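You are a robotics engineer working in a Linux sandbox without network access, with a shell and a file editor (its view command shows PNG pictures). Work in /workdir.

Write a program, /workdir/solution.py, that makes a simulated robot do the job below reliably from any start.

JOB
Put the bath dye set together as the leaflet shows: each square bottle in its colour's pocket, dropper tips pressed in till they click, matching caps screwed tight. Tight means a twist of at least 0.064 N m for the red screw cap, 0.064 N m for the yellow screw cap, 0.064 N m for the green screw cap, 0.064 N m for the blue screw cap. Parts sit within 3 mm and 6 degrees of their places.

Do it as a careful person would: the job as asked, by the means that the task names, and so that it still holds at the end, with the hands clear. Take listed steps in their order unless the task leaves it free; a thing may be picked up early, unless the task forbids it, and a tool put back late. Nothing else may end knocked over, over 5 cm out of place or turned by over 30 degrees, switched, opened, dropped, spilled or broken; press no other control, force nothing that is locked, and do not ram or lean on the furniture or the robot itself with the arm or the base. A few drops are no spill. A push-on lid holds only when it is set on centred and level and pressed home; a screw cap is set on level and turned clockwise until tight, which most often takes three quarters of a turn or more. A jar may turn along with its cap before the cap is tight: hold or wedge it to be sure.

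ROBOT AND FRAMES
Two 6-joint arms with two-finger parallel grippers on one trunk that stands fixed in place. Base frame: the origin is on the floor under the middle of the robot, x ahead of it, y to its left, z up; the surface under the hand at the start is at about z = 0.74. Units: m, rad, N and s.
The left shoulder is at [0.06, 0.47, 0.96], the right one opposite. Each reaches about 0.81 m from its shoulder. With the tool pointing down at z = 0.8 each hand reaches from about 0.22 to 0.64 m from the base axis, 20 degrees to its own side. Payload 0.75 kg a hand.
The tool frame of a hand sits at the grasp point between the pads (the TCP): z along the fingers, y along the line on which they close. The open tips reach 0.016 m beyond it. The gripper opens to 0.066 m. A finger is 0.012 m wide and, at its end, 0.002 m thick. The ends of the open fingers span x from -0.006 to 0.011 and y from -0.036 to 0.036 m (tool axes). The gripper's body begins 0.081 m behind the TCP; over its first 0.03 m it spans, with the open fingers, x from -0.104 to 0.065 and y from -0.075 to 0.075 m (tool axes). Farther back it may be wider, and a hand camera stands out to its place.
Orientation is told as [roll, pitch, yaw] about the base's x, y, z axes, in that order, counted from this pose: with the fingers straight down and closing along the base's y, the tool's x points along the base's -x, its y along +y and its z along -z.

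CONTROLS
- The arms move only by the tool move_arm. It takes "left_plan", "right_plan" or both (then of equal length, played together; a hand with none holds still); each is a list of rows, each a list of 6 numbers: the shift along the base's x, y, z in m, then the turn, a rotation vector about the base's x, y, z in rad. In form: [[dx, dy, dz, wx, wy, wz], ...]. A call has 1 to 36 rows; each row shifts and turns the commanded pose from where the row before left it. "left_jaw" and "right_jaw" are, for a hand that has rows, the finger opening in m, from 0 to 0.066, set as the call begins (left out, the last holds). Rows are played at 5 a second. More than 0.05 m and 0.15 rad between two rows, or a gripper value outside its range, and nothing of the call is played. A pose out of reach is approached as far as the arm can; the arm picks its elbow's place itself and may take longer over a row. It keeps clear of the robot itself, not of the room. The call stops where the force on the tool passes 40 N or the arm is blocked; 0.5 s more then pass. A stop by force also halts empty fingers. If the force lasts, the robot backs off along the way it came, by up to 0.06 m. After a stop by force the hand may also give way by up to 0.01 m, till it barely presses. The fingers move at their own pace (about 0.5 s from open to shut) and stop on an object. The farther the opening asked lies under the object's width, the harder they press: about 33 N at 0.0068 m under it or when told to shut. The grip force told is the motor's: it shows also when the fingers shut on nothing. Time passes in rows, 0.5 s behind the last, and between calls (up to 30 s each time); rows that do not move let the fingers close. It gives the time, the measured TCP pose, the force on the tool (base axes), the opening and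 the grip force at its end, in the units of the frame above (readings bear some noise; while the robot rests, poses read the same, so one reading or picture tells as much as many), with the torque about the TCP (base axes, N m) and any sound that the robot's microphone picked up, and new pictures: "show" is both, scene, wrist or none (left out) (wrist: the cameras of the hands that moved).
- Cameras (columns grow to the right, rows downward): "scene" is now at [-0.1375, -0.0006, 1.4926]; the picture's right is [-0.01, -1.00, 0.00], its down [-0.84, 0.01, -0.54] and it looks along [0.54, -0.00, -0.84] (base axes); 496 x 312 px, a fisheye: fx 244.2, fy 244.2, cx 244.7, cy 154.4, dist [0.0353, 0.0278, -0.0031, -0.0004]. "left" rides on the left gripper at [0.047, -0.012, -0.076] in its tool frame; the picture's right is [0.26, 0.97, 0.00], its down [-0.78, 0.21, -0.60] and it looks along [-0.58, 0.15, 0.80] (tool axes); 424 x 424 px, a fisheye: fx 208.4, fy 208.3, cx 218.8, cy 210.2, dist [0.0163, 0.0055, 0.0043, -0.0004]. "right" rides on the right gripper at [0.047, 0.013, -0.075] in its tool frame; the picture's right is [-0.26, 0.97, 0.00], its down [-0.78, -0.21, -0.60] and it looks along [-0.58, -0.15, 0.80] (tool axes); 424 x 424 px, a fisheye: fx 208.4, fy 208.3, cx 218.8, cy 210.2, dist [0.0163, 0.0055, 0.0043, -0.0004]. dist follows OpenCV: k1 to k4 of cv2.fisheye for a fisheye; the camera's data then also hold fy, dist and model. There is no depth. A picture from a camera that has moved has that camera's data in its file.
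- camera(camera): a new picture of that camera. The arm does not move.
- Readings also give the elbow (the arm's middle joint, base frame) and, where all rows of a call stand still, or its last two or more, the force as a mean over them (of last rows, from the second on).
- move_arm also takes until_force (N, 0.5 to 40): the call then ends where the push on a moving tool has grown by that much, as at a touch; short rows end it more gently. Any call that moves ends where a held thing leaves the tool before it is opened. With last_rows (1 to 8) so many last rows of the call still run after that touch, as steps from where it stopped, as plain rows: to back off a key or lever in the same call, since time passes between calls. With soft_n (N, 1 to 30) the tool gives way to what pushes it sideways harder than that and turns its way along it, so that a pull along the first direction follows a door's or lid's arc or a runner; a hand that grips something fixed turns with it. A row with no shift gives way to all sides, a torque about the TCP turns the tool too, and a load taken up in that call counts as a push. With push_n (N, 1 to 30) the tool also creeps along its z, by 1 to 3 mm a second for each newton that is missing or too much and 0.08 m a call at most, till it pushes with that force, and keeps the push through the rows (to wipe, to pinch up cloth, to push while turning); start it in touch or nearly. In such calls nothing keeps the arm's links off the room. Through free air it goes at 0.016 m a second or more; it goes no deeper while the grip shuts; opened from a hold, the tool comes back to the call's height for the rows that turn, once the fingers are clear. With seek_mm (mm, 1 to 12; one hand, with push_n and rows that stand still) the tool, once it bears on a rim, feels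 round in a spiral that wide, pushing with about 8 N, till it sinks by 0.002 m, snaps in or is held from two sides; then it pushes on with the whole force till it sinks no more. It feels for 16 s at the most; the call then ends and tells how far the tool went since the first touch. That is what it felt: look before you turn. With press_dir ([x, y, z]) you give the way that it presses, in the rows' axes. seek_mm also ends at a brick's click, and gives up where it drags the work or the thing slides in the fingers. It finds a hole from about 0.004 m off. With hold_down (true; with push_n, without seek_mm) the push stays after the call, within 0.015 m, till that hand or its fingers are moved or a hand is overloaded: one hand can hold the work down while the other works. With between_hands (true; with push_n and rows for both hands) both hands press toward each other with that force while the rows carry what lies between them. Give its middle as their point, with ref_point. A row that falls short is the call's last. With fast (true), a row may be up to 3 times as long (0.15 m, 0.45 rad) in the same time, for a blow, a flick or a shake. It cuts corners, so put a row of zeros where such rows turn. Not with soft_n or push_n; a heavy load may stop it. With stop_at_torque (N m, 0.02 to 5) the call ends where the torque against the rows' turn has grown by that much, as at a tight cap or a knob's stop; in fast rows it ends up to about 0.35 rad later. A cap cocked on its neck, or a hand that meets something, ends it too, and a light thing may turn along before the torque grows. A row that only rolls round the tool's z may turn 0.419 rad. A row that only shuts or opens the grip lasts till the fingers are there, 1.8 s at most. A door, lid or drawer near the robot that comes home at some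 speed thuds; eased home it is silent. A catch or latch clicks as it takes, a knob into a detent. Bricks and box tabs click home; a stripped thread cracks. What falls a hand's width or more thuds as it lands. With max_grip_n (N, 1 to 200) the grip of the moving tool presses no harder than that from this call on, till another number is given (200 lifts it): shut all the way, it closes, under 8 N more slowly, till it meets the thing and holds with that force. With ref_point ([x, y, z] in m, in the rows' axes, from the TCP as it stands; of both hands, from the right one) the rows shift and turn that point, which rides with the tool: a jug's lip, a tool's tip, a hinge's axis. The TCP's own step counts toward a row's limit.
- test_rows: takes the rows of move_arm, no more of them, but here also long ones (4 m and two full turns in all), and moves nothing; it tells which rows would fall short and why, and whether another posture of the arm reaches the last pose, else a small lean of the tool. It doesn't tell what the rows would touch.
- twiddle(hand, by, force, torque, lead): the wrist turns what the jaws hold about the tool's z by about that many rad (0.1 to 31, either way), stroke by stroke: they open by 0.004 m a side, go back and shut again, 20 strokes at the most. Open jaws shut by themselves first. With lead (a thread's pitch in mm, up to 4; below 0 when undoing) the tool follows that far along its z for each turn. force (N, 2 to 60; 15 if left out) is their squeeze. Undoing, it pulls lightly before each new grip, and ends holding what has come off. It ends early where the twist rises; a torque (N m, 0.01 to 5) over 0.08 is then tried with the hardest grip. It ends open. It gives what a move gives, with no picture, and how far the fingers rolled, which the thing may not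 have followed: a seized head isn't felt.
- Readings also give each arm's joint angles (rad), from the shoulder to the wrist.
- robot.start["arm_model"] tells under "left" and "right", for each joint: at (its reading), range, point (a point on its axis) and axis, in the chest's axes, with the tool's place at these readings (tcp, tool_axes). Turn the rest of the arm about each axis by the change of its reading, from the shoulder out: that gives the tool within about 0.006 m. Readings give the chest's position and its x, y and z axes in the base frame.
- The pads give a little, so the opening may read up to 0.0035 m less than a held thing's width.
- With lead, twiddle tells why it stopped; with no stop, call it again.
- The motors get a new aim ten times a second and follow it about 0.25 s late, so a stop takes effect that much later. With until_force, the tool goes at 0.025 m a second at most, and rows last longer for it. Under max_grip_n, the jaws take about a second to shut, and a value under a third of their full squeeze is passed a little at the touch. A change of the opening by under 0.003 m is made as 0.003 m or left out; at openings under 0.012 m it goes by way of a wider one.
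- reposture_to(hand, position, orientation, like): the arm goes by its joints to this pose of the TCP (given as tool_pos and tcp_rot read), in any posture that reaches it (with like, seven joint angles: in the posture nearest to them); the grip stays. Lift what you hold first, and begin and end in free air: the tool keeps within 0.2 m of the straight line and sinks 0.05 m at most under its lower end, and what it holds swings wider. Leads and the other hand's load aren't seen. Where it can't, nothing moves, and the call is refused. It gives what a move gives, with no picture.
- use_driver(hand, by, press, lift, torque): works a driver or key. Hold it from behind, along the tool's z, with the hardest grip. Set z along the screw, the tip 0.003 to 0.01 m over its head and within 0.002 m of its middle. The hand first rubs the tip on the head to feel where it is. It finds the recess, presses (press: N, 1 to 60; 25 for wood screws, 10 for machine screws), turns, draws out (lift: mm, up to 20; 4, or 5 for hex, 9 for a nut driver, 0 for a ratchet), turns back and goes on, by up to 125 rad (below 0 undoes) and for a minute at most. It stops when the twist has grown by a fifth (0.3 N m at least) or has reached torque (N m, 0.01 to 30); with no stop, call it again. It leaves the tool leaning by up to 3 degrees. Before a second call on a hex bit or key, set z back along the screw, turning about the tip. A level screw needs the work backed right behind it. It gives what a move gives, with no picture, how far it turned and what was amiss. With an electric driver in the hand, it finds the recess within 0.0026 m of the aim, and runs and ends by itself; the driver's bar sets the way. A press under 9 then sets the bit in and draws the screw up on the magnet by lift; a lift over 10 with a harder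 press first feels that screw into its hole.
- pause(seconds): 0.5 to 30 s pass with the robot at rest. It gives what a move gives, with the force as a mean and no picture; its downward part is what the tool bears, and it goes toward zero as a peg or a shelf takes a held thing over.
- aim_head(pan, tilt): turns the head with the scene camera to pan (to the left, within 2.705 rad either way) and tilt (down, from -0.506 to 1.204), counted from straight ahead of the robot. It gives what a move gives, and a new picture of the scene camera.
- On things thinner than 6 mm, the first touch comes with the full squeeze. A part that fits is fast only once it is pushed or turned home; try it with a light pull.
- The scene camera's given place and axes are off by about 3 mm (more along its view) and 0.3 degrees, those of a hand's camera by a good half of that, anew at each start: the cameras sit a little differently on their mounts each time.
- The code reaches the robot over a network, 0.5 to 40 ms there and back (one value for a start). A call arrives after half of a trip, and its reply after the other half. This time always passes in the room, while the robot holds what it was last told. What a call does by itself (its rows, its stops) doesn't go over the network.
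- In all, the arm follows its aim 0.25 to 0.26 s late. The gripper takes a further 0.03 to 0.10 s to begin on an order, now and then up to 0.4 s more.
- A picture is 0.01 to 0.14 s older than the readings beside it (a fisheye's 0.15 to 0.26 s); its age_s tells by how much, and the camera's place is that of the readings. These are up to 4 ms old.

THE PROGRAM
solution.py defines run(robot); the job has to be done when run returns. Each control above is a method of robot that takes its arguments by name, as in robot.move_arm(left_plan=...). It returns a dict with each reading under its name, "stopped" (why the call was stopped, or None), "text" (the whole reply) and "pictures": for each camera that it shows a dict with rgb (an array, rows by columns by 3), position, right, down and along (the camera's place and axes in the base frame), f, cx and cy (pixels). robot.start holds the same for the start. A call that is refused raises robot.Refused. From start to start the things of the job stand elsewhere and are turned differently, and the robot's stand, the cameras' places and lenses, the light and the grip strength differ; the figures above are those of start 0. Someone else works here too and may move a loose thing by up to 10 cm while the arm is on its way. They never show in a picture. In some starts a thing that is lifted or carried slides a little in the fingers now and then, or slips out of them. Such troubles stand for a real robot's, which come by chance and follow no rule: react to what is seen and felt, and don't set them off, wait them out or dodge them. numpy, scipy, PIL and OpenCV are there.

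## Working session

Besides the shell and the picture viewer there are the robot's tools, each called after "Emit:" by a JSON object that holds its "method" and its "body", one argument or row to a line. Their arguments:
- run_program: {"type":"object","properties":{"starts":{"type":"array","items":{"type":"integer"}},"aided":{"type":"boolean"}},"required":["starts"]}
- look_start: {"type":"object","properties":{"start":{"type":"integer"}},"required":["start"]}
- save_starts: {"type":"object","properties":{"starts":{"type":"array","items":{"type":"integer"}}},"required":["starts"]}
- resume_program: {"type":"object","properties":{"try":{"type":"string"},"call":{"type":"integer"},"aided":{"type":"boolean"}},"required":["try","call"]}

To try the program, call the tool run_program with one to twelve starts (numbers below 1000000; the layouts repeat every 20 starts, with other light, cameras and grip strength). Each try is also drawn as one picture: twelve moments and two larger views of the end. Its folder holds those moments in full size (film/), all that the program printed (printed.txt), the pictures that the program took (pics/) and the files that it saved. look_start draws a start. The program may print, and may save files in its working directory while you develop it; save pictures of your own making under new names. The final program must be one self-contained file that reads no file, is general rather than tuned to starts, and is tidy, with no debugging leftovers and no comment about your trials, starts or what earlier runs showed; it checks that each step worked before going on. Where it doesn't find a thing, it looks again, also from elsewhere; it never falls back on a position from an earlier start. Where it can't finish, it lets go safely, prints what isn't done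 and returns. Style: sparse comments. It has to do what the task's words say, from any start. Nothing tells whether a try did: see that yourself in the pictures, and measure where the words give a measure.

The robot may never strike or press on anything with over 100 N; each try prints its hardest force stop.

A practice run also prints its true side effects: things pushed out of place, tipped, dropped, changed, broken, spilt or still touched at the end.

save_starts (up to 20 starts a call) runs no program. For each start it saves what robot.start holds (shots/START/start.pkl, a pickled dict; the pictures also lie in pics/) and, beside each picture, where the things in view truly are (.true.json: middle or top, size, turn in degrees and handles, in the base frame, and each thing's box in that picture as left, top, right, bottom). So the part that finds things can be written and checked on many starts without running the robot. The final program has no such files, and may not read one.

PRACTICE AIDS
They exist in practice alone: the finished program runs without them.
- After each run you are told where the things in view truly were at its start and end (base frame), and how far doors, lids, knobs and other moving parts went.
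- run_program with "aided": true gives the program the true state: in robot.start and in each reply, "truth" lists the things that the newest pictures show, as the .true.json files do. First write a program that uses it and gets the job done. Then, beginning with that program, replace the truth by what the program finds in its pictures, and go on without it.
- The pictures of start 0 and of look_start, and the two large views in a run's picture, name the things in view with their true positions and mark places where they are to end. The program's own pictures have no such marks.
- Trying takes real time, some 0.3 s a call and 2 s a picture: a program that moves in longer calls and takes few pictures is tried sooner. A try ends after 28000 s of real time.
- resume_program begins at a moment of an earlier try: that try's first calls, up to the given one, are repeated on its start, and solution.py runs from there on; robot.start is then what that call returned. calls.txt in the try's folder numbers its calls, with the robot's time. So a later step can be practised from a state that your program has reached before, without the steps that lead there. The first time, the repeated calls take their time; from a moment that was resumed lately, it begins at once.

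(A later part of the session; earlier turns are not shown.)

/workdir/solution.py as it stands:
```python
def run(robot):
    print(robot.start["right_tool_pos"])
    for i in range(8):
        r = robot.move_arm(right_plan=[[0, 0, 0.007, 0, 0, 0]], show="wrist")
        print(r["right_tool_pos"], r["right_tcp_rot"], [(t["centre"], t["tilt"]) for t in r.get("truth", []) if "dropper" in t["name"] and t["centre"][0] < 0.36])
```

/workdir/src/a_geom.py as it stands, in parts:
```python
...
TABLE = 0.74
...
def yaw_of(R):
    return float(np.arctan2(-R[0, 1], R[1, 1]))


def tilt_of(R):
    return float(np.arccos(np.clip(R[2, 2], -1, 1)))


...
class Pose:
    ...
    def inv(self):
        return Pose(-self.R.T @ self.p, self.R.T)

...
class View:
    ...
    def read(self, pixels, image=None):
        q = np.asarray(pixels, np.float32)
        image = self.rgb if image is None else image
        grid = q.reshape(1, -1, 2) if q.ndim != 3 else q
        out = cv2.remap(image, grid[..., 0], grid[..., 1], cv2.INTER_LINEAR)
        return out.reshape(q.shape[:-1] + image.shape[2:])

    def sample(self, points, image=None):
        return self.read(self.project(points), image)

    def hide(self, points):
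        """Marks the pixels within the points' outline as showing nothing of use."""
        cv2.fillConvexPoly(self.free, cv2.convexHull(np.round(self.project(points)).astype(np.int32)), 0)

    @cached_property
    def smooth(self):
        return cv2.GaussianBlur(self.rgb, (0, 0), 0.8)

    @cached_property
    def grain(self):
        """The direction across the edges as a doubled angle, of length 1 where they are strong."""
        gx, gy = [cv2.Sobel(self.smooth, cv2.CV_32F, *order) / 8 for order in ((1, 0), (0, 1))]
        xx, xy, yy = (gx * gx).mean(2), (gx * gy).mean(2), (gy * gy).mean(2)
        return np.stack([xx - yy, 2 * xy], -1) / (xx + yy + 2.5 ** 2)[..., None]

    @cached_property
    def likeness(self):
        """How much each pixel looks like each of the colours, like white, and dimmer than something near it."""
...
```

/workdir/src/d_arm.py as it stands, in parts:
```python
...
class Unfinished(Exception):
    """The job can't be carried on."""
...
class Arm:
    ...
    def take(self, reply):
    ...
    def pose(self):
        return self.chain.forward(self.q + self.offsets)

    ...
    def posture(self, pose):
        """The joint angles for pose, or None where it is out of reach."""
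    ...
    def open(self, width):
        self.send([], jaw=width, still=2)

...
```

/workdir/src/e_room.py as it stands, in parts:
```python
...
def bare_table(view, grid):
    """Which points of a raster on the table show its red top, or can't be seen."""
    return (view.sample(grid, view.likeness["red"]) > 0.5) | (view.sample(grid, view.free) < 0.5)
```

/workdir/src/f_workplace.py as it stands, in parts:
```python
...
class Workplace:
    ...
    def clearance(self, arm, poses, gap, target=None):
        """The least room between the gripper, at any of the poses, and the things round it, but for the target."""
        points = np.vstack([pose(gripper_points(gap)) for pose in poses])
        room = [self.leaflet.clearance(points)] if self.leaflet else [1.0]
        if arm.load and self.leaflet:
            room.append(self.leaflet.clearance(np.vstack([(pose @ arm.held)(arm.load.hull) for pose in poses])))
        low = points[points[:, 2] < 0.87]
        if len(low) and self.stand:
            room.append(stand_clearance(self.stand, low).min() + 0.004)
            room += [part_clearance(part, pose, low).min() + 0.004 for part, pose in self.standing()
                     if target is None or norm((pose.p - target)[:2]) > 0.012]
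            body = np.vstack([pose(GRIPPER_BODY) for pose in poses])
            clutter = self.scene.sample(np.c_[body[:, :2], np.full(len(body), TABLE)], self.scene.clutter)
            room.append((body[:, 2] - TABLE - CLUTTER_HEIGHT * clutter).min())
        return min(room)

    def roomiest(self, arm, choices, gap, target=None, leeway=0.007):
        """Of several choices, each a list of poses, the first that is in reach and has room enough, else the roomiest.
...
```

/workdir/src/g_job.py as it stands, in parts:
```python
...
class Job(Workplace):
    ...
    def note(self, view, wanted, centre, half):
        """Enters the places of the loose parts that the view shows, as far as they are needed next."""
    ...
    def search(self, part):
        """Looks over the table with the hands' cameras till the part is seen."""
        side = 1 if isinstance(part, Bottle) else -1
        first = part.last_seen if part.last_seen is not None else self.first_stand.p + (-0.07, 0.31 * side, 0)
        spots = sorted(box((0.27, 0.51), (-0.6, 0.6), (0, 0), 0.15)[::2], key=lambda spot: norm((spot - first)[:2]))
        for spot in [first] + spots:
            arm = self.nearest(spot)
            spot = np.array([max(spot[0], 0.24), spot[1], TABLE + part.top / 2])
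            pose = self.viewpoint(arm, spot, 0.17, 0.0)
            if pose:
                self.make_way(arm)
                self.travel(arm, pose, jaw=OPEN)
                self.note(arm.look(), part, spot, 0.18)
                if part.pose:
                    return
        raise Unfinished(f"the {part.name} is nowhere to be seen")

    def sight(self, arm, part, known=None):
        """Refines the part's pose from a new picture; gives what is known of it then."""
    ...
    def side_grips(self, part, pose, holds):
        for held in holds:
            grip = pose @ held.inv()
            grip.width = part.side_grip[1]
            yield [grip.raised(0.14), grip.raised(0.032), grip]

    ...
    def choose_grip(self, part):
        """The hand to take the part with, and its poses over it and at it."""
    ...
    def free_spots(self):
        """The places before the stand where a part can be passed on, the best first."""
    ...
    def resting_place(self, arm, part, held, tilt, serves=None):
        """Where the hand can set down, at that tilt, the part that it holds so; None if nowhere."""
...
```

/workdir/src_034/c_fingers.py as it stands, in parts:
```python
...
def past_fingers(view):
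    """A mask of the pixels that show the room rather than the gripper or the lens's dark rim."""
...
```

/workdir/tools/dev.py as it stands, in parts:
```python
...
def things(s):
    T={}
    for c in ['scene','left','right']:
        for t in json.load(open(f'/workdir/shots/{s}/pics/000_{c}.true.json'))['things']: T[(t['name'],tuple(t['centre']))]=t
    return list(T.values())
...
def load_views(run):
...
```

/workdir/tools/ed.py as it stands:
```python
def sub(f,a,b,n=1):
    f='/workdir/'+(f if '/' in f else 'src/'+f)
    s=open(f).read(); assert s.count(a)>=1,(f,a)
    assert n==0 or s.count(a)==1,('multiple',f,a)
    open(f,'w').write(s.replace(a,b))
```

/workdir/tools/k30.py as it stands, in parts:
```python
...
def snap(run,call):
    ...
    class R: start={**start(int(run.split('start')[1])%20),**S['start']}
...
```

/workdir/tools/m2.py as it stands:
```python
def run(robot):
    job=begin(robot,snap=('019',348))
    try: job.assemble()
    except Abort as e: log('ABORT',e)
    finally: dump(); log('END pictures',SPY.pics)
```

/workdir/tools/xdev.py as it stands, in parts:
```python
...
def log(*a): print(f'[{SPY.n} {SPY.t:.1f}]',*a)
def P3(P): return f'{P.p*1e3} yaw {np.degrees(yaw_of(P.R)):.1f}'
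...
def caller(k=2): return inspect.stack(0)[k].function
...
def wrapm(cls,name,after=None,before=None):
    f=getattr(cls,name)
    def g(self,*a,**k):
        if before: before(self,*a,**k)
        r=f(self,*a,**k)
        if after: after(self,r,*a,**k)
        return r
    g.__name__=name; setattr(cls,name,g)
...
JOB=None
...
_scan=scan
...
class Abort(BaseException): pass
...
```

```bash
cd /workdir; cat tools/xdev.py tools/m1.py tools/mk.sh tools/mkr.sh tools/sm.sh tools/k30.py tools/k69.py tools/ed.py; ls src_033
```

```text
# ---- development hooks
import pickle, time as _time
np.set_printoptions(suppress=True,linewidth=220,precision=2)
VIEWS=[]
def flush(upto):
    for i in range(upto):
        if VIEWS[i] is None: continue
        tag,v=VIEWS[i]; VIEWS[i]=None
        d={k:x for k,x in v.__dict__.items() if k not in ('free','smooth','grain','likeness')}; d['rgb']=v.rgb.astype(np.uint8)
        for k in list(d):
            if isinstance(d[k],Pose): d[k]=('pose',d[k].p,d[k].R)
        with open('views.seq','ab') as f: pickle.dump((tag,d),f)
def keep(v,tag=''):
    flush(len(VIEWS)); VIEWS.append((tag,v)); return v
def dump(extra=None):
    import resource
    flush(len(VIEWS)); log('max rss MB',resource.getrusage(resource.RUSAGE_SELF).ru_maxrss//1024,'cpu',_time.process_time())
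class Spy:
    def __init__(s,robot): s._r=robot; s.start=robot.start; s.Refused=robot.Refused; s.truth=robot.start.get('truth'); s.n=0; s.t=0; s.pics=0
    def __getattr__(s,name):
        f=getattr(s._r,name)
        def call(**k):
            r=f(**k); s.n+=1; s.t=r.get('time_s',s.t)
            if r.get('pictures'): s.pics+=1; s.truth=r.get('truth')
            ex=[ln for ln in r.get('text','').split('\n') if any(w in ln for w in ('heard','reach','stopped','short'))]
            if ex and name!='test_rows': print(f'[{s.n} {s.t:.1f}]',name,'TEXT',*ex)
            return r
        return call
SPY=None
def log(*a): print(f'[{SPY.n} {SPY.t:.1f}]',*a)
def P3(P): return f'{P.p*1e3} yaw {np.degrees(yaw_of(P.R)):.1f}'
import inspect
def caller(k=2): return inspect.stack(0)[k].function
_look=Arm.look
def look(self):
    v=_look(self); v.truth=SPY.truth; v.side=self.side; v.call=SPY.n; v.load=self.load and self.load.name; v.held=self.held
    keep(v,caller()); return v
Arm.look=look
_fit=fit_edges
def fit_edges(view,model,prior,known,*a,**k):
    f=_fit(view,model,prior,known,*a,**k); d=prior.to(f.pose)
    log(f'   v{len(VIEWS)-1} fit {caller()} {f.hits}/{f.seen} at {f.pose.p*1e3} moved {d[:3]*1e3} {np.degrees(d[3:])}')
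    view.__dict__.setdefault('fits',[]).append((getattr(getattr(model,'__self__',None),'name','stand' if caller()!='fit_mount' else 'mount'),f.pose.p,f.pose.R,prior.p,prior.R))
    return f
_match=match_stand
def match_stand(view,*a,**k):
    r=_match(view,*a,**k); log('   match',round(r[0],2),r[1] and P3(r[1]))
    if view.tool is None: view.truth=SPY.truth; keep(view,'scene')
    return r
_cal=Arm.calibrate
def cal(self,s,st):
    r=_cal(self,s,st); log(self.side,'offsets',np.degrees(r[0]),'stand',P3(r[1]),'misfit %.1f'%r[2]); return r
Arm.calibrate=cal
def st(a,goal=None):
    s=f"{a.side} p {a.pose.p*1e3}"
    if goal is not None: m=goal.to(a.pose); s+=f" err {m[:3]*1e3} {np.degrees(m[3:])}"
    return s+f" F {a.reply[a.side+'_force']} Mz {a.twist} gap {a.gap*1e3:.1f} g {a.reply[a.side+'_grasp_force']}"
def wrapm(cls,name,after=None,before=None):
    f=getattr(cls,name)
    def g(self,*a,**k):
        if before: before(self,*a,**k)
        r=f(self,*a,**k)
        if after: after(self,r,*a,**k)
        return r
    g.__name__=name; setattr(cls,name,g)
def truths(*names):
    return '; '.join(f"{t['name']} {t['centre']} y{t['yaw']:.0f} t{t['tilt']}" for t in (SPY.truth or []) if any(n in t['name'] for n in names))
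def tname(part): return {'bottle':part.colour+' stock','cap':part.colour+' screw'}.get(part.sort,'dropper')
JOB=None
def snapshot(tag):
    import copy
    S={'arms':[{k:v for k,v in a.__dict__.items() if k not in('robot','reply','load')} for a in JOB.arms],'loads':[a.load and JOB.parts.index(a.load) for a in JOB.arms],
       'job':{k:v for k,v in JOB.__dict__.items() if k not in('robot','arms')},'start':START0}
    import io
    class Pk(pickle.Pickler):
        def reducer_override(s,o):
            if isinstance(o,(Pose,View,Chain,Part,Leaflet)): return (dict,(),None,None,iter([('__cls',type(o).__name__)]+[(k,v) for k,v in o.__dict__.items() if k not in('smooth','grain','likeness','truth','fits')]))
            return NotImplemented
    with open(f'snap_{SPY.n}.pkl','wb') as f: Pk(f).dump(S)
    log('SNAP',tag)
def unsnap(path,robot):
    memo={}
    def re(o):
        if id(o) in memo: return memo[id(o)]
        if isinstance(o,dict) and '__cls' in o:
            c=globals()[o['__cls']]; x=c.__new__(c); memo[id(o)]=x; x.__dict__.update({k:re(v) for k,v in o.items() if k!='__cls'}); return x
        if isinstance(o,dict): return {k:re(v) for k,v in o.items()}
        if isinstance(o,list): return [re(v) for v in o]
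        return o
    S=pickle.load(open(path,'rb')); global START0; START0=S['start']; now=robot.start; robot.start={**now,**START0}
    S=re(S); job=Job(robot); job.__dict__.update(S['job'])
    for a,d,l in zip(job.arms,S['arms'],S['loads']):
        a.__dict__.update(d); a.load=None if l is None else job.parts[l]; a.take(now)
    return job
START0=None
wrapm(Arm,'settle',after=lambda a,r,g,*x,**k:log('   settled',st(a,g)))
wrapm(Arm,'lower',after=lambda a,r,g,*x,**k:log('   lowered left %.1f'%(r*1e3),st(a,g)))
wrapm(Arm,'shut',after=lambda a,r,*x,**k:log('   shut',st(a)))
wrapm(Arm,'open',after=lambda a,r,*x,**k:log('   open',st(a)))
wrapm(Arm,'bear',after=lambda a,r,poses,push=0,**k:log('      bear',push,st(a,poses[-1]),'q5 %.2f lag %.1f strain %.3f'%(a.q[5],a.sign*1e3*(a.q[5]-a.aim_q[5]),(a.twist+a.windup)/2)))
wrapm(Arm,'admits',after=lambda a,r,g:r or log('   not admitted',P3(g)))
wrapm(Job,'advance',before=lambda j,p:snapshot(p.name))
for n_ in('pick','place','put_down'): wrapm(Job,n_,before=lambda j,a,p,n_=n_:log('==',n_,a.side,p.name,p.pose and P3(p.pose)))
wrapm(Job,'slide_stand',before=lambda j,w:(j.stand_home and snapshot('return'),log('== slide',P3(j.stand),np.array(w)*1e3)),after=lambda j,r,w:log('   pulled',P3(j.stand),truths('stand','tray')))
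wrapm(Arm,'drag',after=lambda a,r,g:log('   dragged',st(a,g)))
wrapm(Job,'screw',before=lambda j,a,c,h:log('== screw'))
wrapm(Job,'screw',after=lambda j,r,a,c,h:log('   screwed',c.turned))
wrapm(Job,'sight_cap',after=lambda j,r,a,c,d:log('   cap height %.1f'%(r*1e3)))
wrapm(Job,'tighten',after=lambda j,r,a,c,h:log('   tightened',truths(tname(c))))
wrapm(Job,'sight',after=lambda j,r,a,p,*x:log('      in tool',a.pose.inv()(p.pose.p)*1e3,truths(tname(p)) if not x else ''))
wrapm(Job,'sight_load',after=lambda j,r,v,a:log('      held',a.held.p*1e3,np.degrees(turn_of(a.held.R@DOWNWARD)),'|',truths(tname(a.load)) if a.load.sort!='dropper tip' else [(t['centre'],t['tilt']) for t in SPY.truth or [] if 'dropper' in t['name'] and norm(np.array(t['centre'])-a.pose.p)<0.04]))
wrapm(Job,'note',after=lambda j,r,*x:log('   noted',[(p.name[:22],np.round(p.pose.p[:2]*1e3).tolist()) for p in j.parts if p.pose and p not in j.fitted]))
_rate=rate
def rate(view,part,pose,shifts):
    r=_rate(view,part,pose,shifts)
    if caller()=='sight_cap': log('      cap rate %.2f'%r[0].max(),shifts[np.argmax(r[0])]*1e3)
    return r
_scan=scan
def scan(view,part,centre,half):
    r=_scan(view,part,centre,half); log('      scan',part.sort,part.colour,half,[(round(s,2),np.round(p.p[:2]*1e3).tolist()) for s,p in r[:6]]); return r
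class Abort(BaseException): pass
GUARD={'setbacks':7,'time':1900,'n':0,'t0':None}
def guard(j):
    GUARD['n']+=1
    if GUARD['n']>GUARD['setbacks']: raise Abort('too many setbacks')
wrapm(Job,'recover',before=guard)
_send=Arm.send
GOAL=[None]
def send(self,*a,**k):
    GUARD['t0']=GUARD['t0'] or SPY.t
    if SPY.t-GUARD['t0']>GUARD['time']: raise Abort('too long')
    r=_send(self,*a,**k)
    if GOAL[0] is not None:
        foot=self.held(self.load.bottom*UP) if self.load else PAD*UP; log('      step foot err',(self.pose(foot)-GOAL[0](foot))*1e3,np.degrees(GOAL[0].to(self.pose)[3:]),'F',self.reply[self.side+'_force'],'q-aim',(self.q-self.aim_q)*1e3)
    return r
Arm.send=send
_lower=Arm.lower
def lower(self,goal,force):
    GOAL[0]=goal; foot=self.held(self.load.bottom*UP) if self.load else PAD*UP; log('      start foot err',(self.pose(foot)-goal(foot))*1e3,'sag',self.slack[:,0]*1e3,'play',self.slack[:,1]*1e3)
    try: return _lower(self,goal,force)
    finally: GOAL[0]=None
Arm.lower=lower
wrapm(Job,'sight_socket',after=lambda j,r,a,d:log('      off centre',j.off_centre[a.load.pocket,:2]*1e3))
def begin(robot,snap=None):
    global SPY,JOB,START0
    SPY=robot=Spy(robot)
    if snap:
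        import glob
        JOB=unsnap(glob.glob(f'/workdir/runs/{snap[0]}*/snap_{snap[1]}.pkl')[0],robot); SPY.n=snap[1]
        for a in JOB.arms: a.matched=True
    else:
        START0={k:robot.start[k] for k in ('arm_model','chest position','chest axes','pictures')}
        JOB=Job(robot)
    return JOB
_run=run
def run(robot,snap=None):
    global Job
    job=begin(robot,snap); J=Job; Job=lambda r:job
    try: _run(robot)
    except Abort as e: log('ABORT',e)
    finally: dump(); log('END pictures',SPY.pics)
#!/bin/bash
cd /workdir; cat src/[a-y]_*.py tools/xdev.py $1 > solution.py; python3 -m py_compile solution.py
#!/bin/bash
# mkr.sh RUN CALL : build for a resume
cd /workdir; sed "s/snap=None/snap=('$1',$2)/" tools/m1.py > tools/m2.py
/workdir/tools/mk.sh tools/m2.py
#!/bin/bash
# sm.sh RUN : trouble summary
for d in /workdir/runs/$1_start*; do echo "== $(basename $d)"; grep -E "Trying|Stopped|While|TEXT|== slide|pulled|Not done|complete|ABORT|Error" $d/printed.txt | grep -v "heard: snap" | cut -c1-200; echo -n "   screwed: "; grep -E "screwed|cap height" $d/printed.txt | awk '{printf "%s ",$NF}'; echo; done
exec(open('/workdir/tools/dev.py').read())
import io
def snap(run,call):
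    memo={}
    def re(o):
        if id(o) in memo: return memo[id(o)]
        if isinstance(o,dict) and '__cls' in o:
            c=globals()[o['__cls']]; x=c.__new__(c); memo[id(o)]=x; x.__dict__.update({k:re(v) for k,v in o.items() if k!='__cls'}); return x
        if isinstance(o,dict): return {k:re(v) for k,v in o.items()}
        if isinstance(o,list): return [re(v) for v in o]
        return o
    S=pickle.load(open(f'/workdir/runs/{run}/snap_{call}.pkl','rb'))
    class R: start={**start(int(run.split('start')[1])%20),**S['start']}
    S=re(S); j=Job(R); j.__dict__.update(S['job'])
    for a,d,l in zip(j.arms,S['arms'],S['loads']):
        a.__dict__.update(d); a.load=None if l is None else j.parts[l]
    return j
def roomimg(j,marks=(),sc=3):
    grid,room=j.table_room()
    rgb=j.scene.sample(grid); free=j.scene.sample(grid,j.scene.free)
    a=rgb*(0.5+0.5*free[...,None]); b=a.copy(); b[room<0.006]=b[room<0.006]*0.4+np.array([0,90,120]); 
    out=[]
    for im in (a,b):
        im=cv2.resize(np.clip(im,0,255).astype(np.uint8),None,fx=sc,fy=sc,interpolation=cv2.INTER_NEAREST)
        for pts,col in marks:
            for q in ((pts-grid[0,0])[:,:2]/RASTER+0.5)*sc: cv2.circle(im,(int(q[0]),int(q[1])),1,col,-1)
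        out.append(np.ascontiguousarray(im.transpose(1,0,2)[::-1,::-1]))
    return out
def outl(st): return st(rectangle((0,0,TABLE-STAND_TOP),(0.26,0.084),0,trim=0).point)
exec(open('/workdir/tools/k30.py').read())
ims=[]
for run in sorted(glob.glob('/workdir/runs/033_start*')):
    run=os.path.basename(run); calls=sorted(int(f.split('_')[-1][:-4]) for f in glob.glob(f'/workdir/runs/{run}/snap_*.pkl'))
    j=snap(run,calls[3]); j.free_spots(); v=j.scene
    grid=level_grid((0.4,0.05,TABLE),(0.21,0.55),0.002); rgb=v.sample(grid); c=v.sample(grid,v.clutter)
    rgb[c>0.5]=rgb[c>0.5]*0.5+np.array([0,110,110])
    im=np.clip(rgb,0,255).astype(np.uint8)
    for s in j.free_spots(): q=(s-grid[0,0])[:2]/0.002; cv2.circle(im,(int(q[0]),int(q[1])),2,(0,255,0),-1)
    im=np.ascontiguousarray(im.transpose(1,0,2)[::-1,::-1]); cv2.putText(im,run,(4,14),0,0.45,(255,255,0),1); ims.append(im)
show('f',ims,3)
def sub(f,a,b,n=1):
    f='/workdir/'+(f if '/' in f else 'src/'+f)
    s=open(f).read(); assert s.count(a)>=1,(f,a)
    assert n==0 or s.count(a)==1,('multiple',f,a)
    open(f,'w').write(s.replace(a,b))
a_geom.py
b_edges.py
c_fingers.py
c_round.py
c_stand.py
c_types.py
d_arm.py
e_room.py
f_workplace.py
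g_job.py
```

```bash
cd /workdir; cat src_033/[a-y]_*.py > solution.py; python3 -m py_compile solution.py && wc solution.py; cp -r src src_wip1; cat tools/dev.py | head -60
```

```text
 1626  9341 78198 solution.py
import sys,glob,json,pickle,time,os
exec(''.join(open(f).read() for f in sorted(glob.glob('/workdir/src/[a-y]_*.py'))))
np.set_printoptions(suppress=True,linewidth=220,precision=2)
def start(s): return pickle.load(open(f'/workdir/shots/{s}/start.pkl','rb'))
def things(s):
    T={}
    for c in ['scene','left','right']:
        for t in json.load(open(f'/workdir/shots/{s}/pics/000_{c}.true.json'))['things']: T[(t['name'],tuple(t['centre']))]=t
    return list(T.values())
def named(T,n): return [t for t in T if t['name']==n]
def show(name,ims,cols=3):
    ims=[np.clip(i,0,255).astype(np.uint8) for i in ims]
    H=max(i.shape[0] for i in ims);W=max(i.shape[1] for i in ims)
    ims=[np.pad(i,((0,H-i.shape[0]),(0,W-i.shape[1]),(0,0))) for i in ims]
    while len(ims)%cols: ims.append(ims[0]*0)
    cv2.imwrite(f'/workdir/view/{name}.png',np.vstack([np.hstack(ims[i:i+cols]) for i in range(0,len(ims),cols)])[...,::-1])
def crop(view,P,half=60,sc=4,marks=(),text=''):
    c=np.round(view.project(P)).astype(int) if len(P)==3 else np.array(P)
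    M=np.array([[-sc,0,(half+c[0])*sc],[0,-sc,(half+c[1])*sc]],float)
    im=np.clip(cv2.warpAffine(view.rgb,M,(2*half*sc,2*half*sc),flags=cv2.INTER_CUBIC),0,255).astype(np.uint8)
    for pts,col in marks:
        for q in (pts if pts.shape[1]==2 else view.project(pts))@M[:,:2].T+M[:,2]: cv2.circle(im,(int(round(q[0]*8)),int(round(q[1]*8))),8,col,-1,cv2.LINE_AA,3)
    cv2.putText(im,text,(4,14),0,0.45,(255,255,0),1)
    return im
def load_views(run):
    V=[]; out=[]; extra=None; g=glob.glob(f'/workdir/runs/{run}/views.seq') or glob.glob(f'/workdir/runs/{run}*/views.seq')
    if g:
        with open(g[0],'rb') as f:
            while f.peek(1): out.append(pickle.load(f))
    else: out,extra=pickle.load(open(glob.glob(f'/workdir/runs/{run}*/views.pkl')[0],'rb'))
    for tag,d in out:
        v=View.__new__(View); v.__dict__.update({k:(Pose(x[1],x[2]) if isinstance(x,tuple) and len(x)==3 and x[0]=='pose' else x) for k,x in d.items()})
        v.rgb=v.rgb.astype(np.float32); v.free=np.ones(v.rgb.shape[:2],np.float32); v.tag=tag; V.append(v)
    return V,extra
def side(view,xy,z0,z1,half=0.022,px=0.00008,text=''):
    d=unit(np.r_[xy-view.cam.p[:2],0]); r=np.cross(d,UP)
    u,z=np.meshgrid(np.arange(-half,half,px),np.arange(z1,z0,-px))
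    P=np.r_[xy,0]+u[...,None]*r+z[...,None]*UP
    q=view.project(P).astype(np.float32); im=np.clip(cv2.remap(view.rgb,q[...,0],q[...,1],cv2.INTER_CUBIC),0,255).astype(np.uint8)
    for k in range(int(np.ceil(z0*200)),int(z1*200)+1):
        y=int(round((z1-k/200)/px)); cv2.putText(im,str(k*5),(2,y+4),0,0.4,(0,255,0),1)
        for j in range(-int(half*200),int(half*200)+1): cv2.circle(im,(int(round((j/200+half)/px)),y),1 if j else 2,(0,255,0),-1)
    cv2.putText(im,text,(60,14),0,0.5,(255,255,0),1)
    return im
```

Emit:
{"method": "run_program", "body": {
  "starts": [1002,1009]
}}

```text
start 1002: the program ran to its end; ended at 1040 s after 836 calls; force stops 0; side effects: none; picture: runs/038_start1002/film.png
truly, at the start (base frame, m): dye stand middle [0.337, -0.031, 0.757], turned -89.0 degrees; red stock bottle middle [0.252, 0.257, 0.782], turned -87.0 degrees; yellow stock bottle middle [0.253, 0.389, 0.782], turned -95.0 degrees; green stock bottle middle [0.252, 0.191, 0.782], turned -86.0 degrees; blue stock bottle middle [0.253, 0.323, 0.782], turned -92.0 degrees; dropper tip middle [0.358, -0.242, 0.764], turned -85.0 degrees; red screw cap middle [0.3, -0.301, 0.764], turned -85.0 degrees; dropper tip middle [0.363, -0.298, 0.764], turned -85.0 degrees; yellow screw cap middle [0.311, -0.421, 0.764], turned -85.0 degrees; dropper tip middle [0.368, -0.354, 0.764], turned -85.0 degrees; green screw cap middle [0.295, -0.242, 0.764], turned -85.0 degrees; dropper tip middle [0.373, -0.409, 0.764], turned -85.0 degrees; blue screw cap middle [0.306, -0.361, 0.764], turned -85.0 degrees; spare cup middle [0.515, -0.06, 0.763], turned -90.0 degrees; spare cup middle [0.53, 0.04, 0.763], turned -90.0 degrees; measuring jug middle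 [0.515, -0.225, 0.812], turned -90.0 degrees
truly, at the end (base frame, m): dye stand middle [0.337, -0.031, 0.757], turned -89.0 degrees; red stock bottle middle [0.344, 0.062, 0.788], turned -2.0 degrees; yellow stock bottle middle [0.344, 0.0, 0.788], turned -91.0 degrees; green stock bottle middle [0.345, -0.062, 0.788], turned 178.0 degrees; blue stock bottle middle [0.346, -0.124, 0.788], turned -179.0 degrees; red screw cap middle [0.344, 0.062, 0.833], turned 85.0 degrees; yellow screw cap middle [0.344, 0.0, 0.833], turned -43.0 degrees; dropper tip middle [0.344, 0.0, 0.834], turned -84.0 degrees; green screw cap middle [0.345, -0.062, 0.833], turned -90.0 degrees; dropper tip middle [0.345, -0.062, 0.834], turned -78.0 degrees; blue screw cap middle [0.346, -0.124, 0.833], turned -83.0 degrees; bottle tray middle [0.253, 0.29, 0.745], turned -90.0 degrees; cap tray middle [0.333, -0.328, 0.748], turned -85.0 degrees; dye set leaflet middle [0.465, 0.33, 0.873], turned -90.0 degrees; measuring jug middle [0.515, -0.225, 0.812], turned -90.0 degrees; drying tray middle [0.532, -0.475, 0.747], turned -90.0 degrees
Trying again: the green cap is not where it was.
The set is complete.

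start 1009: the program ran to its end; ended at 1307 s after 1027 calls; force stops 0; side effects: none; picture: runs/038_start1009/film.png
truly, at the start (base frame, m): dye stand middle [0.334, 0.168, 0.757], turned 91.0 degrees; red stock bottle middle [0.293, 0.471, 0.782], turned -84.0 degrees; yellow stock bottle middle [0.287, 0.603, 0.782], turned -92.0 degrees; green stock bottle middle [0.296, 0.405, 0.782], turned -83.0 degrees; blue stock bottle middle [0.29, 0.537, 0.782], turned -89.0 degrees; dropper tip middle [0.338, -0.07, 0.764], turned -90.0 degrees; red screw cap middle [0.275, -0.124, 0.764], turned -90.0 degrees; dropper tip middle [0.338, -0.126, 0.764], turned -90.0 degrees; yellow screw cap middle [0.275, -0.244, 0.764], turned -90.0 degrees; dropper tip middle [0.338, -0.182, 0.764], turned -90.0 degrees; green screw cap middle [0.275, -0.064, 0.764], turned -90.0 degrees; dropper tip middle [0.338, -0.238, 0.764], turned -90.0 degrees; blue screw cap middle [0.275, -0.184, 0.764], turned -90.0 degrees; spare cup middle [0.53, 0.24, 0.763], turned -90.0 degrees; spare cup middle [0.515, 0.14, 0.763], turned -90.0 degrees; stir stick middle [0.59, 0.36, 0.741], turned 70.0 degrees
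truly, at the end (base frame, m): dye stand middle [0.334, 0.168, 0.757], turned 91.0 degrees; red stock bottle middle [0.328, 0.075, 0.788], turned -2.0 degrees; yellow stock bottle middle [0.327, 0.137, 0.788], turned -90.0 degrees; green stock bottle middle [0.325, 0.199, 0.788], turned -2.0 degrees; blue stock bottle middle [0.324, 0.261, 0.788], turned 179.0 degrees; red screw cap middle [0.328, 0.075, 0.833], turned 66.0 degrees; yellow screw cap middle [0.327, 0.137, 0.833], turned 90.0 degrees; green screw cap middle [0.325, 0.199, 0.833], turned -155.0 degrees; blue screw cap middle [0.324, 0.261, 0.833], turned 107.0 degrees; bottle tray middle [0.291, 0.504, 0.745], turned -87.0 degrees; dye set leaflet middle [0.465, 0.53, 0.873], turned -90.0 degrees; cap tray middle [0.305, -0.155, 0.748], turned -89.0 degrees; spare cup middle [0.53, 0.24, 0.763], turned -90.0 degrees; bath bomb middle [0.56, -0.355, 0.768], turned -90.0 degrees; drying tray middle [0.532, -0.275, 0.747], turned -90.0 degrees; bath bomb middle [0.575, -0.28, 0.768], turned -90.0 degrees
Trying again: the green cap is not where it was.
The set is complete.
```

```bash
cd /workdir; cat > /tmp/e1.py <<'EOF'
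exec(open('tools/ed.py').read())
sub('a_geom.py','''
    @cached_property
    def clutter(self):
        """The pixels on and near trays and other pale things."""
        return cv2.dilate((self.likeness["white"] * self.free > 0.3).astype(np.float32), np.ones((5, 5), np.uint8))
''','')
sub('f_workplace.py','''            clutter = self.scene.sample(np.c_[body[:, :2], np.full(len(body), TABLE)], self.scene.clutter)
''','''            clutter = ~bare_table(self.scene, np.c_[body[:, :2], np.full(len(body), TABLE)])
''')
sub('g_job.py','''                if part.pose:
                    return
        raise Unfinished(f"the {part.name} is nowhere to be seen")
''','''                if part.pose:
                    return
        doubted, part.blanks = part.blanks, []
        raise (Setback if doubted else Unfinished)(f"the {part.name} is nowhere to be seen")
''')
X='tools/xdev.py'
sub(X,"""'job':{k:v for k,v in JOB.__dict__.items() if k not in('robot','arms')}""","""'job':{k:v for k,v in JOB.__dict__.items() if k not in('robot','arms','righting')}""")
sub(X,"if k not in('smooth','grain','likeness','truth','fits')]))","if k not in('smooth','grain','likeness','truth','fits','hull')]))")
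sub(X,"""        a.__dict__.update(d); a.load=None if l is None else job.parts[l]; a.take(now)
""","""        a.__dict__.update(d); a.load=None if l is None else job.parts[l]; a.take(now)
    for p in job.parts: p.__dict__.setdefault('blanks',[])
""")
sub(X,"""for n_ in('pick','place','put_down'): wrapm(Job,n_,before=lambda j,a,p,n_=n_:log('==',n_,a.side,p.name,p.pose and P3(p.pose)))
""","""for n_ in('place','put_down'): wrapm(Job,n_,before=lambda j,a,p,n_=n_:log('==',n_,a.side,p.name,p.pose and P3(p.pose)))
wrapm(Job,'put_down',after=lambda j,r,a,p:log('   put down',P3(p.pose)))
wrapm(Job,'choose_grip',after=lambda j,r,p:log('== pick',r[0].side,p.name,P3(p.pose),'grip',r[2].p*1e3,'z',r[2].R[:,2],'x',r[2].R[:,0],'q',r[0].posture(r[2]),'righting',[len(h) for _,h in j.righting] if p.tilt else ''))
wrapm(Job,'resting_place',after=lambda j,r,a,p,h,t,*x:a.load and log('   resting place',t,r and (P3(r),a.posture(r@h.inv()))))
""")
sub(X,"""def P3(P): return f'{P.p*1e3} yaw {np.degrees(yaw_of(P.R)):.1f}'""","""def P3(P): return f'{P.p*1e3} yaw {np.degrees(yaw_of(P.R)):.1f}'+(f' tilt {np.degrees(tilt_of(P.R)):.0f}' if 0.3<tilt_of(P.R)<2.8 else '')""")
sub(X,"""log('      cap rate %.2f'%r[0].max(),shifts[np.argmax(r[0])]*1e3)""","""log('      cap rate %.2f'%r.max(),shifts[np.argmax(r)]*1e3)""")
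sub(X,"""    if caller()=='sight_cap':""","""    if sys._getframe(1).f_code.co_name=='sight_cap':""")
sub(X,"import pickle, time as _time","import sys, pickle, time as _time")
sub(X,"""def scan(view,part,centre,half):
    r=_scan(view,part,centre,half); log('      scan',part.sort,part.colour,half,[(round(s,2),np.round(p.p[:2]*1e3).tolist()) for s,p in r[:6]]); return r""",
"""def scan(view,part,centre,half,tilt=0.0):
    r=_scan(view,part,centre,half,tilt); log('      scan',part.sort,part.colour,half,tilt,[(round(s,2),np.round(p.p[:2]*1e3).tolist()) for s,p in r[:6]]); return r""")
sub(X,"[(p.name[:22],np.round(p.pose.p[:2]*1e3).tolist()) for p","[(p.name[:22],np.round(p.pose.p[:2]*1e3).tolist(),p.tilt) for p")
sub('tools/k30.py',"""        a.__dict__.update(d); a.load=None if l is None else j.parts[l]
""","""        a.__dict__.update(d); a.load=None if l is None else j.parts[l]
    for p in j.parts: p.__dict__.setdefault('blanks',[])
""")
EOF
python3 /tmp/e1.py; cat tools/k68.py; grep -n -A12 "^\[354 " runs/033_start115/printed.txt | cut -c1-250 | head -40; grep -n -A12 "^\[310 " runs/033_start112/printed.txt | cut -c1-250 | head -30
```

```text
exec(open('/workdir/tools/k30.py').read())
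for run,call,part,rng in (('033_start112',310,Tip('red'),range(39,50)),('033_start115',354,Bottle('blue'),range(42,50))):
  j=snap(run,call); V,_=load_views(run)
  for i in rng:
    v=V[i]; v.free=past_fingers(v); j.hide_stand(v,whole=True)
    t=time.time(); f=scan_fallen(v,part,np.array((0.31,0.0,0.744)),0.18)
    print(i,'%.1fs'%(time.time()-t),[(round(p.share,2),p.hits,round(float(rate(v,part,p.pose,np.zeros((1,3)))[0]),2),np.round(p.pose.p*1e3).tolist(),round(np.degrees(yaw_of(p.pose.R))),round(np.degrees(tilt_of(p.pose.R)))) for p in f[:4]])
350:[354 425.0] SNAP blue bottle
351-[357 430.0]       scan bottle blue 0.18 [(0.39, [312.0, 61.0])]
352-[357 430.0]    noted []
353-[360 433.0]       scan bottle blue 0.18 [(0.43, [305.0, 55.0])]
354-[360 433.0]    noted []
355-[364 441.4]       scan bottle blue 0.18 [(0.47, [301.0, 53.0])]
356-[364 441.4]    noted []
357-[368 449.5]       scan bottle blue 0.18 [(0.37, [319.0, 61.0])]
358-[368 449.5]    noted []
359-[372 458.1]       scan bottle blue 0.18 []
360-[372 458.1]    noted []
361-[376 465.5]       scan bottle blue 0.18 []
362-[376 465.5]    noted []
327:[310 397.1] SNAP dropper tip of the red bottle
328-[313 399.3]       scan dropper tip red 0.18 [(0.36, [297.0, 3.0])]
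329-[313 399.3]    noted [('dropper tip of the yel', [421.0, -247.0]), ('dropper tip of the gre', [422.0, -131.0]), ('dropper tip of the blu', [424.0, -186.0]), ('red cap', [358.0, -186.0]), ('yellow cap', [358.0, -307.0]), ('green cap', [358.0, -125
330-[316 402.2]       scan dropper tip red 0.18 [(0.47, [295.0, 6.0])]
331-[316 402.2]    noted [('dropper tip of the yel', [421.0, -247.0]), ('dropper tip of the gre', [422.0, -131.0]), ('dropper tip of the blu', [424.0, -186.0]), ('red cap', [358.0, -186.0]), ('yellow cap', [358.0, -307.0]), ('green cap', [358.0, -125
332-[320 410.4]       scan dropper tip red 0.18 [(0.67, [426.0, -187.0]), (0.62, [424.0, -130.0]), (0.45, [294.0, -1.0])]
333-[320 410.4]    noted [('dropper tip of the yel', [421.0, -247.0]), ('dropper tip of the gre', [422.0, -131.0]), ('dropper tip of the blu', [424.0, -186.0]), ('red cap', [358.0, -186.0]), ('yellow cap', [358.0, -307.0]), ('green cap', [358.0, -125
334-[324 418.8]       scan dropper tip red 0.18 [(0.45, [297.0, 7.0]), (0.39, [446.0, -88.0]), (0.38, [427.0, 188.0]), (0.38, [477.0, 241.0]), (0.35, [334.0, -87.0]), (0.31, [429.0, 163.0])]
335-[324 418.8]    noted [('dropper tip of the yel', [421.0, -247.0]), ('dropper tip of the gre', [422.0, -131.0]), ('dropper tip of the blu', [424.0, -186.0]), ('red cap', [358.0, -186.0]), ('yellow cap', [358.0, -307.0]), ('green cap', [358.0, -125
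336-[328 427.6]       scan dropper tip red 0.18 [(0.75, [424.0, -188.0]), (0.71, [425.0, -246.0]), (0.67, [423.0, -132.0]), (0.52, [303.0, -2.0]), (0.31, [441.0, -96.0])]
337-[328 427.6]    noted [('dropper tip of the yel', [421.0, -247.0]), ('dropper tip of the gre', [422.0, -131.0]), ('dropper tip of the blu', [424.0, -186.0]), ('red cap', [358.0, -186.0]), ('yellow cap', [358.0, -307.0]), ('green cap', [358.0, -125
338-[332 435.2]       scan dropper tip red 0.18 []
339-[332 435.2]    noted [('dropper tip of the yel', [421.0, -247.0]), ('dropper tip of the gre', [422.0, -131.0]), ('dropper tip of the blu', [424.0, -186.0]), ('red cap', [358.0, -186.0]), ('yellow cap', [358.0, -307.0]), ('green cap', [358.0, -125
```

```bash
cd /workdir; cat > tools/k70.py <<'EOF'
exec(open('/workdir/tools/k30.py').read())
def offline(j):
    for a in j.arms: a.admits=lambda g:True
    j.make_way=lambda a:None
    return j
def desc(arm,g): return f"{arm.side} p {g.p*1e3} z {g.R[:,2]} x {g.R[:,0]} q {arm.posture(g)}"
def trial(j,part,verbose=True):
    t=time.time(); steps=0
    while steps<4:
        steps+=1
        try: arm,hover,grip=j.choose_grip(part)
        except Setback as e: return 'nogrip%d'%steps
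        if verbose: print('  righting',[len(h) for _,h in j.righting],'pick',desc(arm,grip),'%.1fs'%(time.time()-t))
        arm.load,arm.held=part,grip.inv()@part.pose
        def can(place): return any(j.roomiest(o,j.side_grips(part,place,h),part.side_berth,part.pose.p) for o,h in j.righting)
        ways=[(0.0,None)]+[(tilt,s) for s in (can,bool) for tilt in part.rests]
        place=next(filter(None,(j.resting_place(arm,part,arm.held,*w) for w in ways)),None)
        arm.load=None
        if not place: return 'noplace%d'%steps
        if verbose: print('  put',place.p*1e3,round(np.degrees(yaw_of(place.R))),round(np.degrees(tilt_of(place.R))),desc(arm,place@arm.held.inv()),'%.1fs'%(time.time()-t))
        part.pose=place
        if not part.tilt: return 'ok%d'%steps
    return 'loop'
if __name__=='__main__':
  for run,call,k,i in (('033_start112',310,4,40),('033_start115',354,3,43)):
    j=offline(snap(run,call)); V,_=load_views(run); part=j.parts[k]; v=V[i]; v.free=past_fingers(v)
    j.note(v,part,np.array((0.31,0.0,0.744)),0.18); print(run,part.name,part.pose and (part.pose.p*1e3,np.degrees(yaw_of(part.pose.R)),part.tilt),'spots',len(j.free_spots()),j.stand.p)
    if part.pose: print(trial(j,part))
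EOF
python3 tools/k70.py
```

```text
033_start112 dropper tip of the red bottle (array([293.76,   4.62, 751.88]), np.float64(161.05151150864623), 1.89) spots 4 [0.39 0.05 0.77]
  righting [4, 2] pick left p [277.61  10.16 759.22] z [ 0.18 -0.06 -0.98] x [ 0.93 -0.32  0.19] q [ 1.21  0.74  1.5  -0.23  0.76 -2.16] 35.8s
  put [314.     2.22 748.47] -90 62 left p [314.    -4.2  765.91] z [ 0.   -0.58 -0.81] x [ 0.    0.81 -0.58] q [ 0.98  0.7   1.72  1.02  0.37 -1.55] 48.5s
  righting [4, 2] pick right p [314.   -14.51 763.46] z [ 0.    0.42 -0.91] x [-0.    0.91  0.42] q [0.95 0.68 1.66 0.59 0.52 2.1 ] 83.5s
  put [320.22  -4.   748.47] -180 62 right p [303.49  -4.   763.46] z [ 0.42 -0.   -0.91] x [ 0.91 -0.    0.42] q [ 1.22  0.79  1.43 -0.49  0.87 -1.56] 85.7s
  righting [4, 2] pick left p [303.49  -4.   763.46] z [ 0.42 -0.   -0.91] x [ 0.91 -0.    0.42] q [ 1.27  0.81  1.4  -0.57  0.84 -1.56] 102.9s
  put [314.  -26.  748.5] -90 0 left p [314.   -20.65 770.32] z [ 0.   -0.61 -0.8 ] x [ 0.    0.8  -0.61] q [ 0.99  0.72  1.67  1.04  0.37 -1.54] 104.9s
ok3
033_start115 blue bottle (array([296.29,  21.29, 761.54]), np.float64(68.55335963108764), 1.57) spots 7 [0.38 0.   0.77]
  righting [9, 9] pick right p [312.91  63.57 780.15] z [ 0.14  0.35 -0.93] x [-0.34 -0.86 -0.37] q [ 1.14  0.83  1.29  0.01  0.64 -0.11] 27.3s
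  put [274.16  36.71 757.  ] -75 90 right p [285.93  -7.19 775.58] z [ 0.1  -0.36 -0.93] x [-0.24  0.9  -0.37] q [ 1.22  1.06  0.85 -0.25  1.54  2.56] 36.5s
  righting [9, 9] pick right p [288.03 -15.02 772.41] z [-0.12  0.44 -0.89] x [-0.23  0.86  0.45] q [0.99 0.67 1.68 0.64 0.58 1.75] 69.3s
  put [286. -20. 740.] 90 0 right p [286.   -35.37 793.57] z [ 0.    0.89 -0.45] x [ 0.   -0.45 -0.89] q [ 0.87  0.66  2.1   2.19  0.83 -2.79] 70.7s
ok2
```

```bash
cd /workdir; tools/mkr.sh 033_start115 354; tail -8 solution.py
```

```text
    return JOB
_run=run
def run(robot,snap=('033_start115',354)):
    global Job
    job=begin(robot,snap); J=Job; Job=lambda r:job
    try: _run(robot)
    except Abort as e: log('ABORT',e)
    finally: dump(); log('END pictures',SPY.pics)
```

```bash
cd /workdir; cat > tools/mkr.sh <<'EOF'
#!/bin/bash
# mkr.sh RUN CALL [FITTED] [EXTRA.py] : build for a resume; stop once FITTED parts are in
cd /workdir; sed "s/snap=None/snap=('$1',$2)/" tools/m1.py > tools/m2.py
if [ -n "$3" ]; then cat >> tools/m2.py <<EOT
def _stop(j,p):
    if len(j.fitted)>=$3 and not (isinstance(p,Cap) and p in j.fitted): raise Abort('far enough')
wrapm(Job,'advance',before=_stop)
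EOT
fi
[ -n "$4" ] && cat $4 >> tools/m2.py
/workdir/tools/mk.sh tools/m2.py
EOF
tools/mkr.sh 033_start115 354 4
```

```text
(no output)
```

Emit:
{"method": "resume_program", "body": {
  "try": "033_start115",
  "call": 354,
  "aided": true
}}

```text
start 115: the program ran to its end; ended at 965 s after 530 calls; force stops 0; side effects: none; picture: runs/039_start115/film.png
truly, at the start (base frame, m): dye stand middle [0.435, 0.03, 0.757], turned -90.0 degrees; red stock bottle middle [0.311, 0.321, 0.782], turned -95.0 degrees; yellow stock bottle middle [0.33, 0.452, 0.782], turned -103.0 degrees; green stock bottle middle [0.301, 0.256, 0.782], turned -94.0 degrees; blue stock bottle middle [0.32, 0.386, 0.782], turned -100.0 degrees; dropper tip middle [0.419, -0.187, 0.764], turned -86.0 degrees; red screw cap middle [0.36, -0.246, 0.764], turned -86.0 degrees; dropper tip middle [0.423, -0.243, 0.764], turned -86.0 degrees; yellow screw cap middle [0.369, -0.365, 0.764], turned -86.0 degrees; dropper tip middle [0.427, -0.299, 0.764], turned -86.0 degrees; green screw cap middle [0.355, -0.186, 0.764], turned -86.0 degrees; dropper tip middle [0.431, -0.355, 0.764], turned -86.0 degrees; blue screw cap middle [0.364, -0.306, 0.764], turned -86.0 degrees; cap tray middle [0.39, -0.274, 0.748], turned -86.0 degrees; measuring jug middle [0.565, -0.175, 0.812], turned -90.0 degrees; spare cup middle [0.565, -0.01, 0.763], turned -90.0 degrees
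truly, at the end (base frame, m): dye stand middle [0.38, 0.0, 0.757], turned -90.0 degrees; red stock bottle middle [0.388, 0.093, 0.788], turned -180.0 degrees; yellow stock bottle middle [0.388, 0.031, 0.788], turned -90.0 degrees; green stock bottle middle [0.388, -0.03, 0.788], turned 0.0 degrees; blue stock bottle middle [0.388, -0.092, 0.788], turned 90.0 degrees; dropper tip middle [0.419, -0.187, 0.764], turned -86.0 degrees; red screw cap middle [0.36, -0.246, 0.764], turned -86.0 degrees; dropper tip middle [0.423, -0.243, 0.764], turned -86.0 degrees; yellow screw cap middle [0.369, -0.365, 0.764], turned -86.0 degrees; dropper tip middle [0.427, -0.299, 0.764], turned -86.0 degrees; green screw cap middle [0.355, -0.186, 0.764], turned -86.0 degrees; dropper tip middle [0.431, -0.355, 0.764], turned -86.0 degrees; blue screw cap middle [0.364, -0.306, 0.764], turned -86.0 degrees; measuring jug middle [0.565, -0.175, 0.812], turned -90.0 degrees; spare cup middle [0.565, -0.01, 0.763], turned -90.0 degrees; cap tray middle [0.39, -0.274, 0.748], turned -86.0 degrees
led right p [389.08 -89.35 840.75] err [ 0.69 -0.46  0.75] [ 0.14  0.15 -0.15] F [1.3, 0.6, 1.7] Mz 0.0 gap 33.2 g 33.2
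[867 950.6]       start foot err [ 0.54 -0.29 37.74] sag [-5.32 28.24  8.61 -1.1  -5.01 -4.02] play [ 2.74 22.47  7.47  2.35  4.87  2.31]
[868 951.7]       step foot err [ 0.29 -0.76 35.85] [-0.03  0.21 -0.1 ] F [-3.3, -3.6, 0.4] q-aim [-4.91  7.32  9.04 -7.36 -1.31  1.97]
[869 952.4]       step foot err [-0.36 -1.67 32.4 ] [-0.37  0.55 -0.16] F [-3.8, -4.5, 0.7] q-aim [-5.45 10.06  5.79 -5.8   8.51  1.46]
[870 953.1]       step foot err [-1.52 -0.73 29.64] [-0.26  0.84 -0.23] F [-1.8, -3.1, 1.4] q-aim [-5.08  9.7   5.73 -1.41  6.14  1.81]
[871 953.8]       step foot err [-0.45 -0.96 27.02] [-0.26  0.6  -0.07] F [-2.1, -3.1, 0.4] q-aim [-5.35  7.21  9.01  0.56  0.69 -0.47]
[872 954.5]       step foot err [-0.26 -0.24 25.33] [-0.15  0.65  0.04] F [-2.2, -3.8, 1.6] q-aim [-5.7   5.25  7.85 -2.5   4.37 -3.13]
[873 955.2]       step foot err [ 0.1  -0.45 21.85] [-0.26  0.7   0.03] F [-0.9, -3.2, 0.9] q-aim [-6.21  6.79  6.79 -1.18  1.34 -6.52]
[874 956.0]       step foot err [ 0.01 -0.88 18.78] [-0.49  0.82  0.14] F [-1.9, -3.4, 1.7] q-aim [-6.    8.07  4.77 -6.36  4.47 -4.5 ]
[875 956.6]       step foot err [ 0.14 -0.47 16.39] [-0.38  0.81  0.07] F [-1.4, -1.2, 1.2] q-aim [-6.3   5.99  6.43 -4.55 -0.05 -7.34]
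[876 957.4]       step foot err [ 0.17 -0.13 13.3 ] [-0.44  0.81  0.12] F [-0.7, -1.7, 0.5] q-aim [-5.53  6.56  5.7  -6.02  0.44 -5.1 ]
[877 958.1]       step foot err [ 1.04  0.81 11.78] [-0.28  0.58  0.11] F [0.0, -0.3, 2.4] q-aim [-5.03  3.14  6.52 -5.43 -3.72 -6.75]
[878 958.8]       step foot err [ 0.16 -0.55  7.63] [-0.57  0.92 -0.3 ] F [-1.9, -4.2, 1.3] q-aim [-6.18  5.45  6.47 -3.1  -7.14 -2.34]
[879 959.5]       step foot err [ 0.08 -0.67  5.94] [-0.69  0.92 -0.19] F [-1.9, -2.0, 2.7] q-aim [-5.5   3.14  6.05 -7.11  4.08  4.01]
[880 960.2]       step foot err [0.71 0.09 5.93] [-0.52  0.81 -0.25] F [-2.1, -3.3, 7.0] q-aim [-5.69 -2.53  5.59 -5.16  3.05  3.3 ]
[881 961.0]       step foot err [0.92 0.39 5.83] [-0.51  0.81 -0.25] F [-5.6, -7.1, 11.2] q-aim [-5.61 -7.15  3.43 -5.56  3.39  3.71]
[881 961.0]    lowered left 5.8 right p [390.13 -88.01 808.79] err [1.75 0.91 5.79] [-0.51  0.81 -0.25] F [-5.6, -7.1, 11.2] Mz -0.05 gap 33.2 g 32.6
[883 963.2]    open right p [390.32 -87.51 810.19] F [0.4, 2.0, 0.0] Mz 0.01 gap 47.0 g 0.0
[884 964.7] ABORT far enough
[884 964.7] max rss MB 136 cpu 239.857757819
[884 964.7] END pictures 23
```

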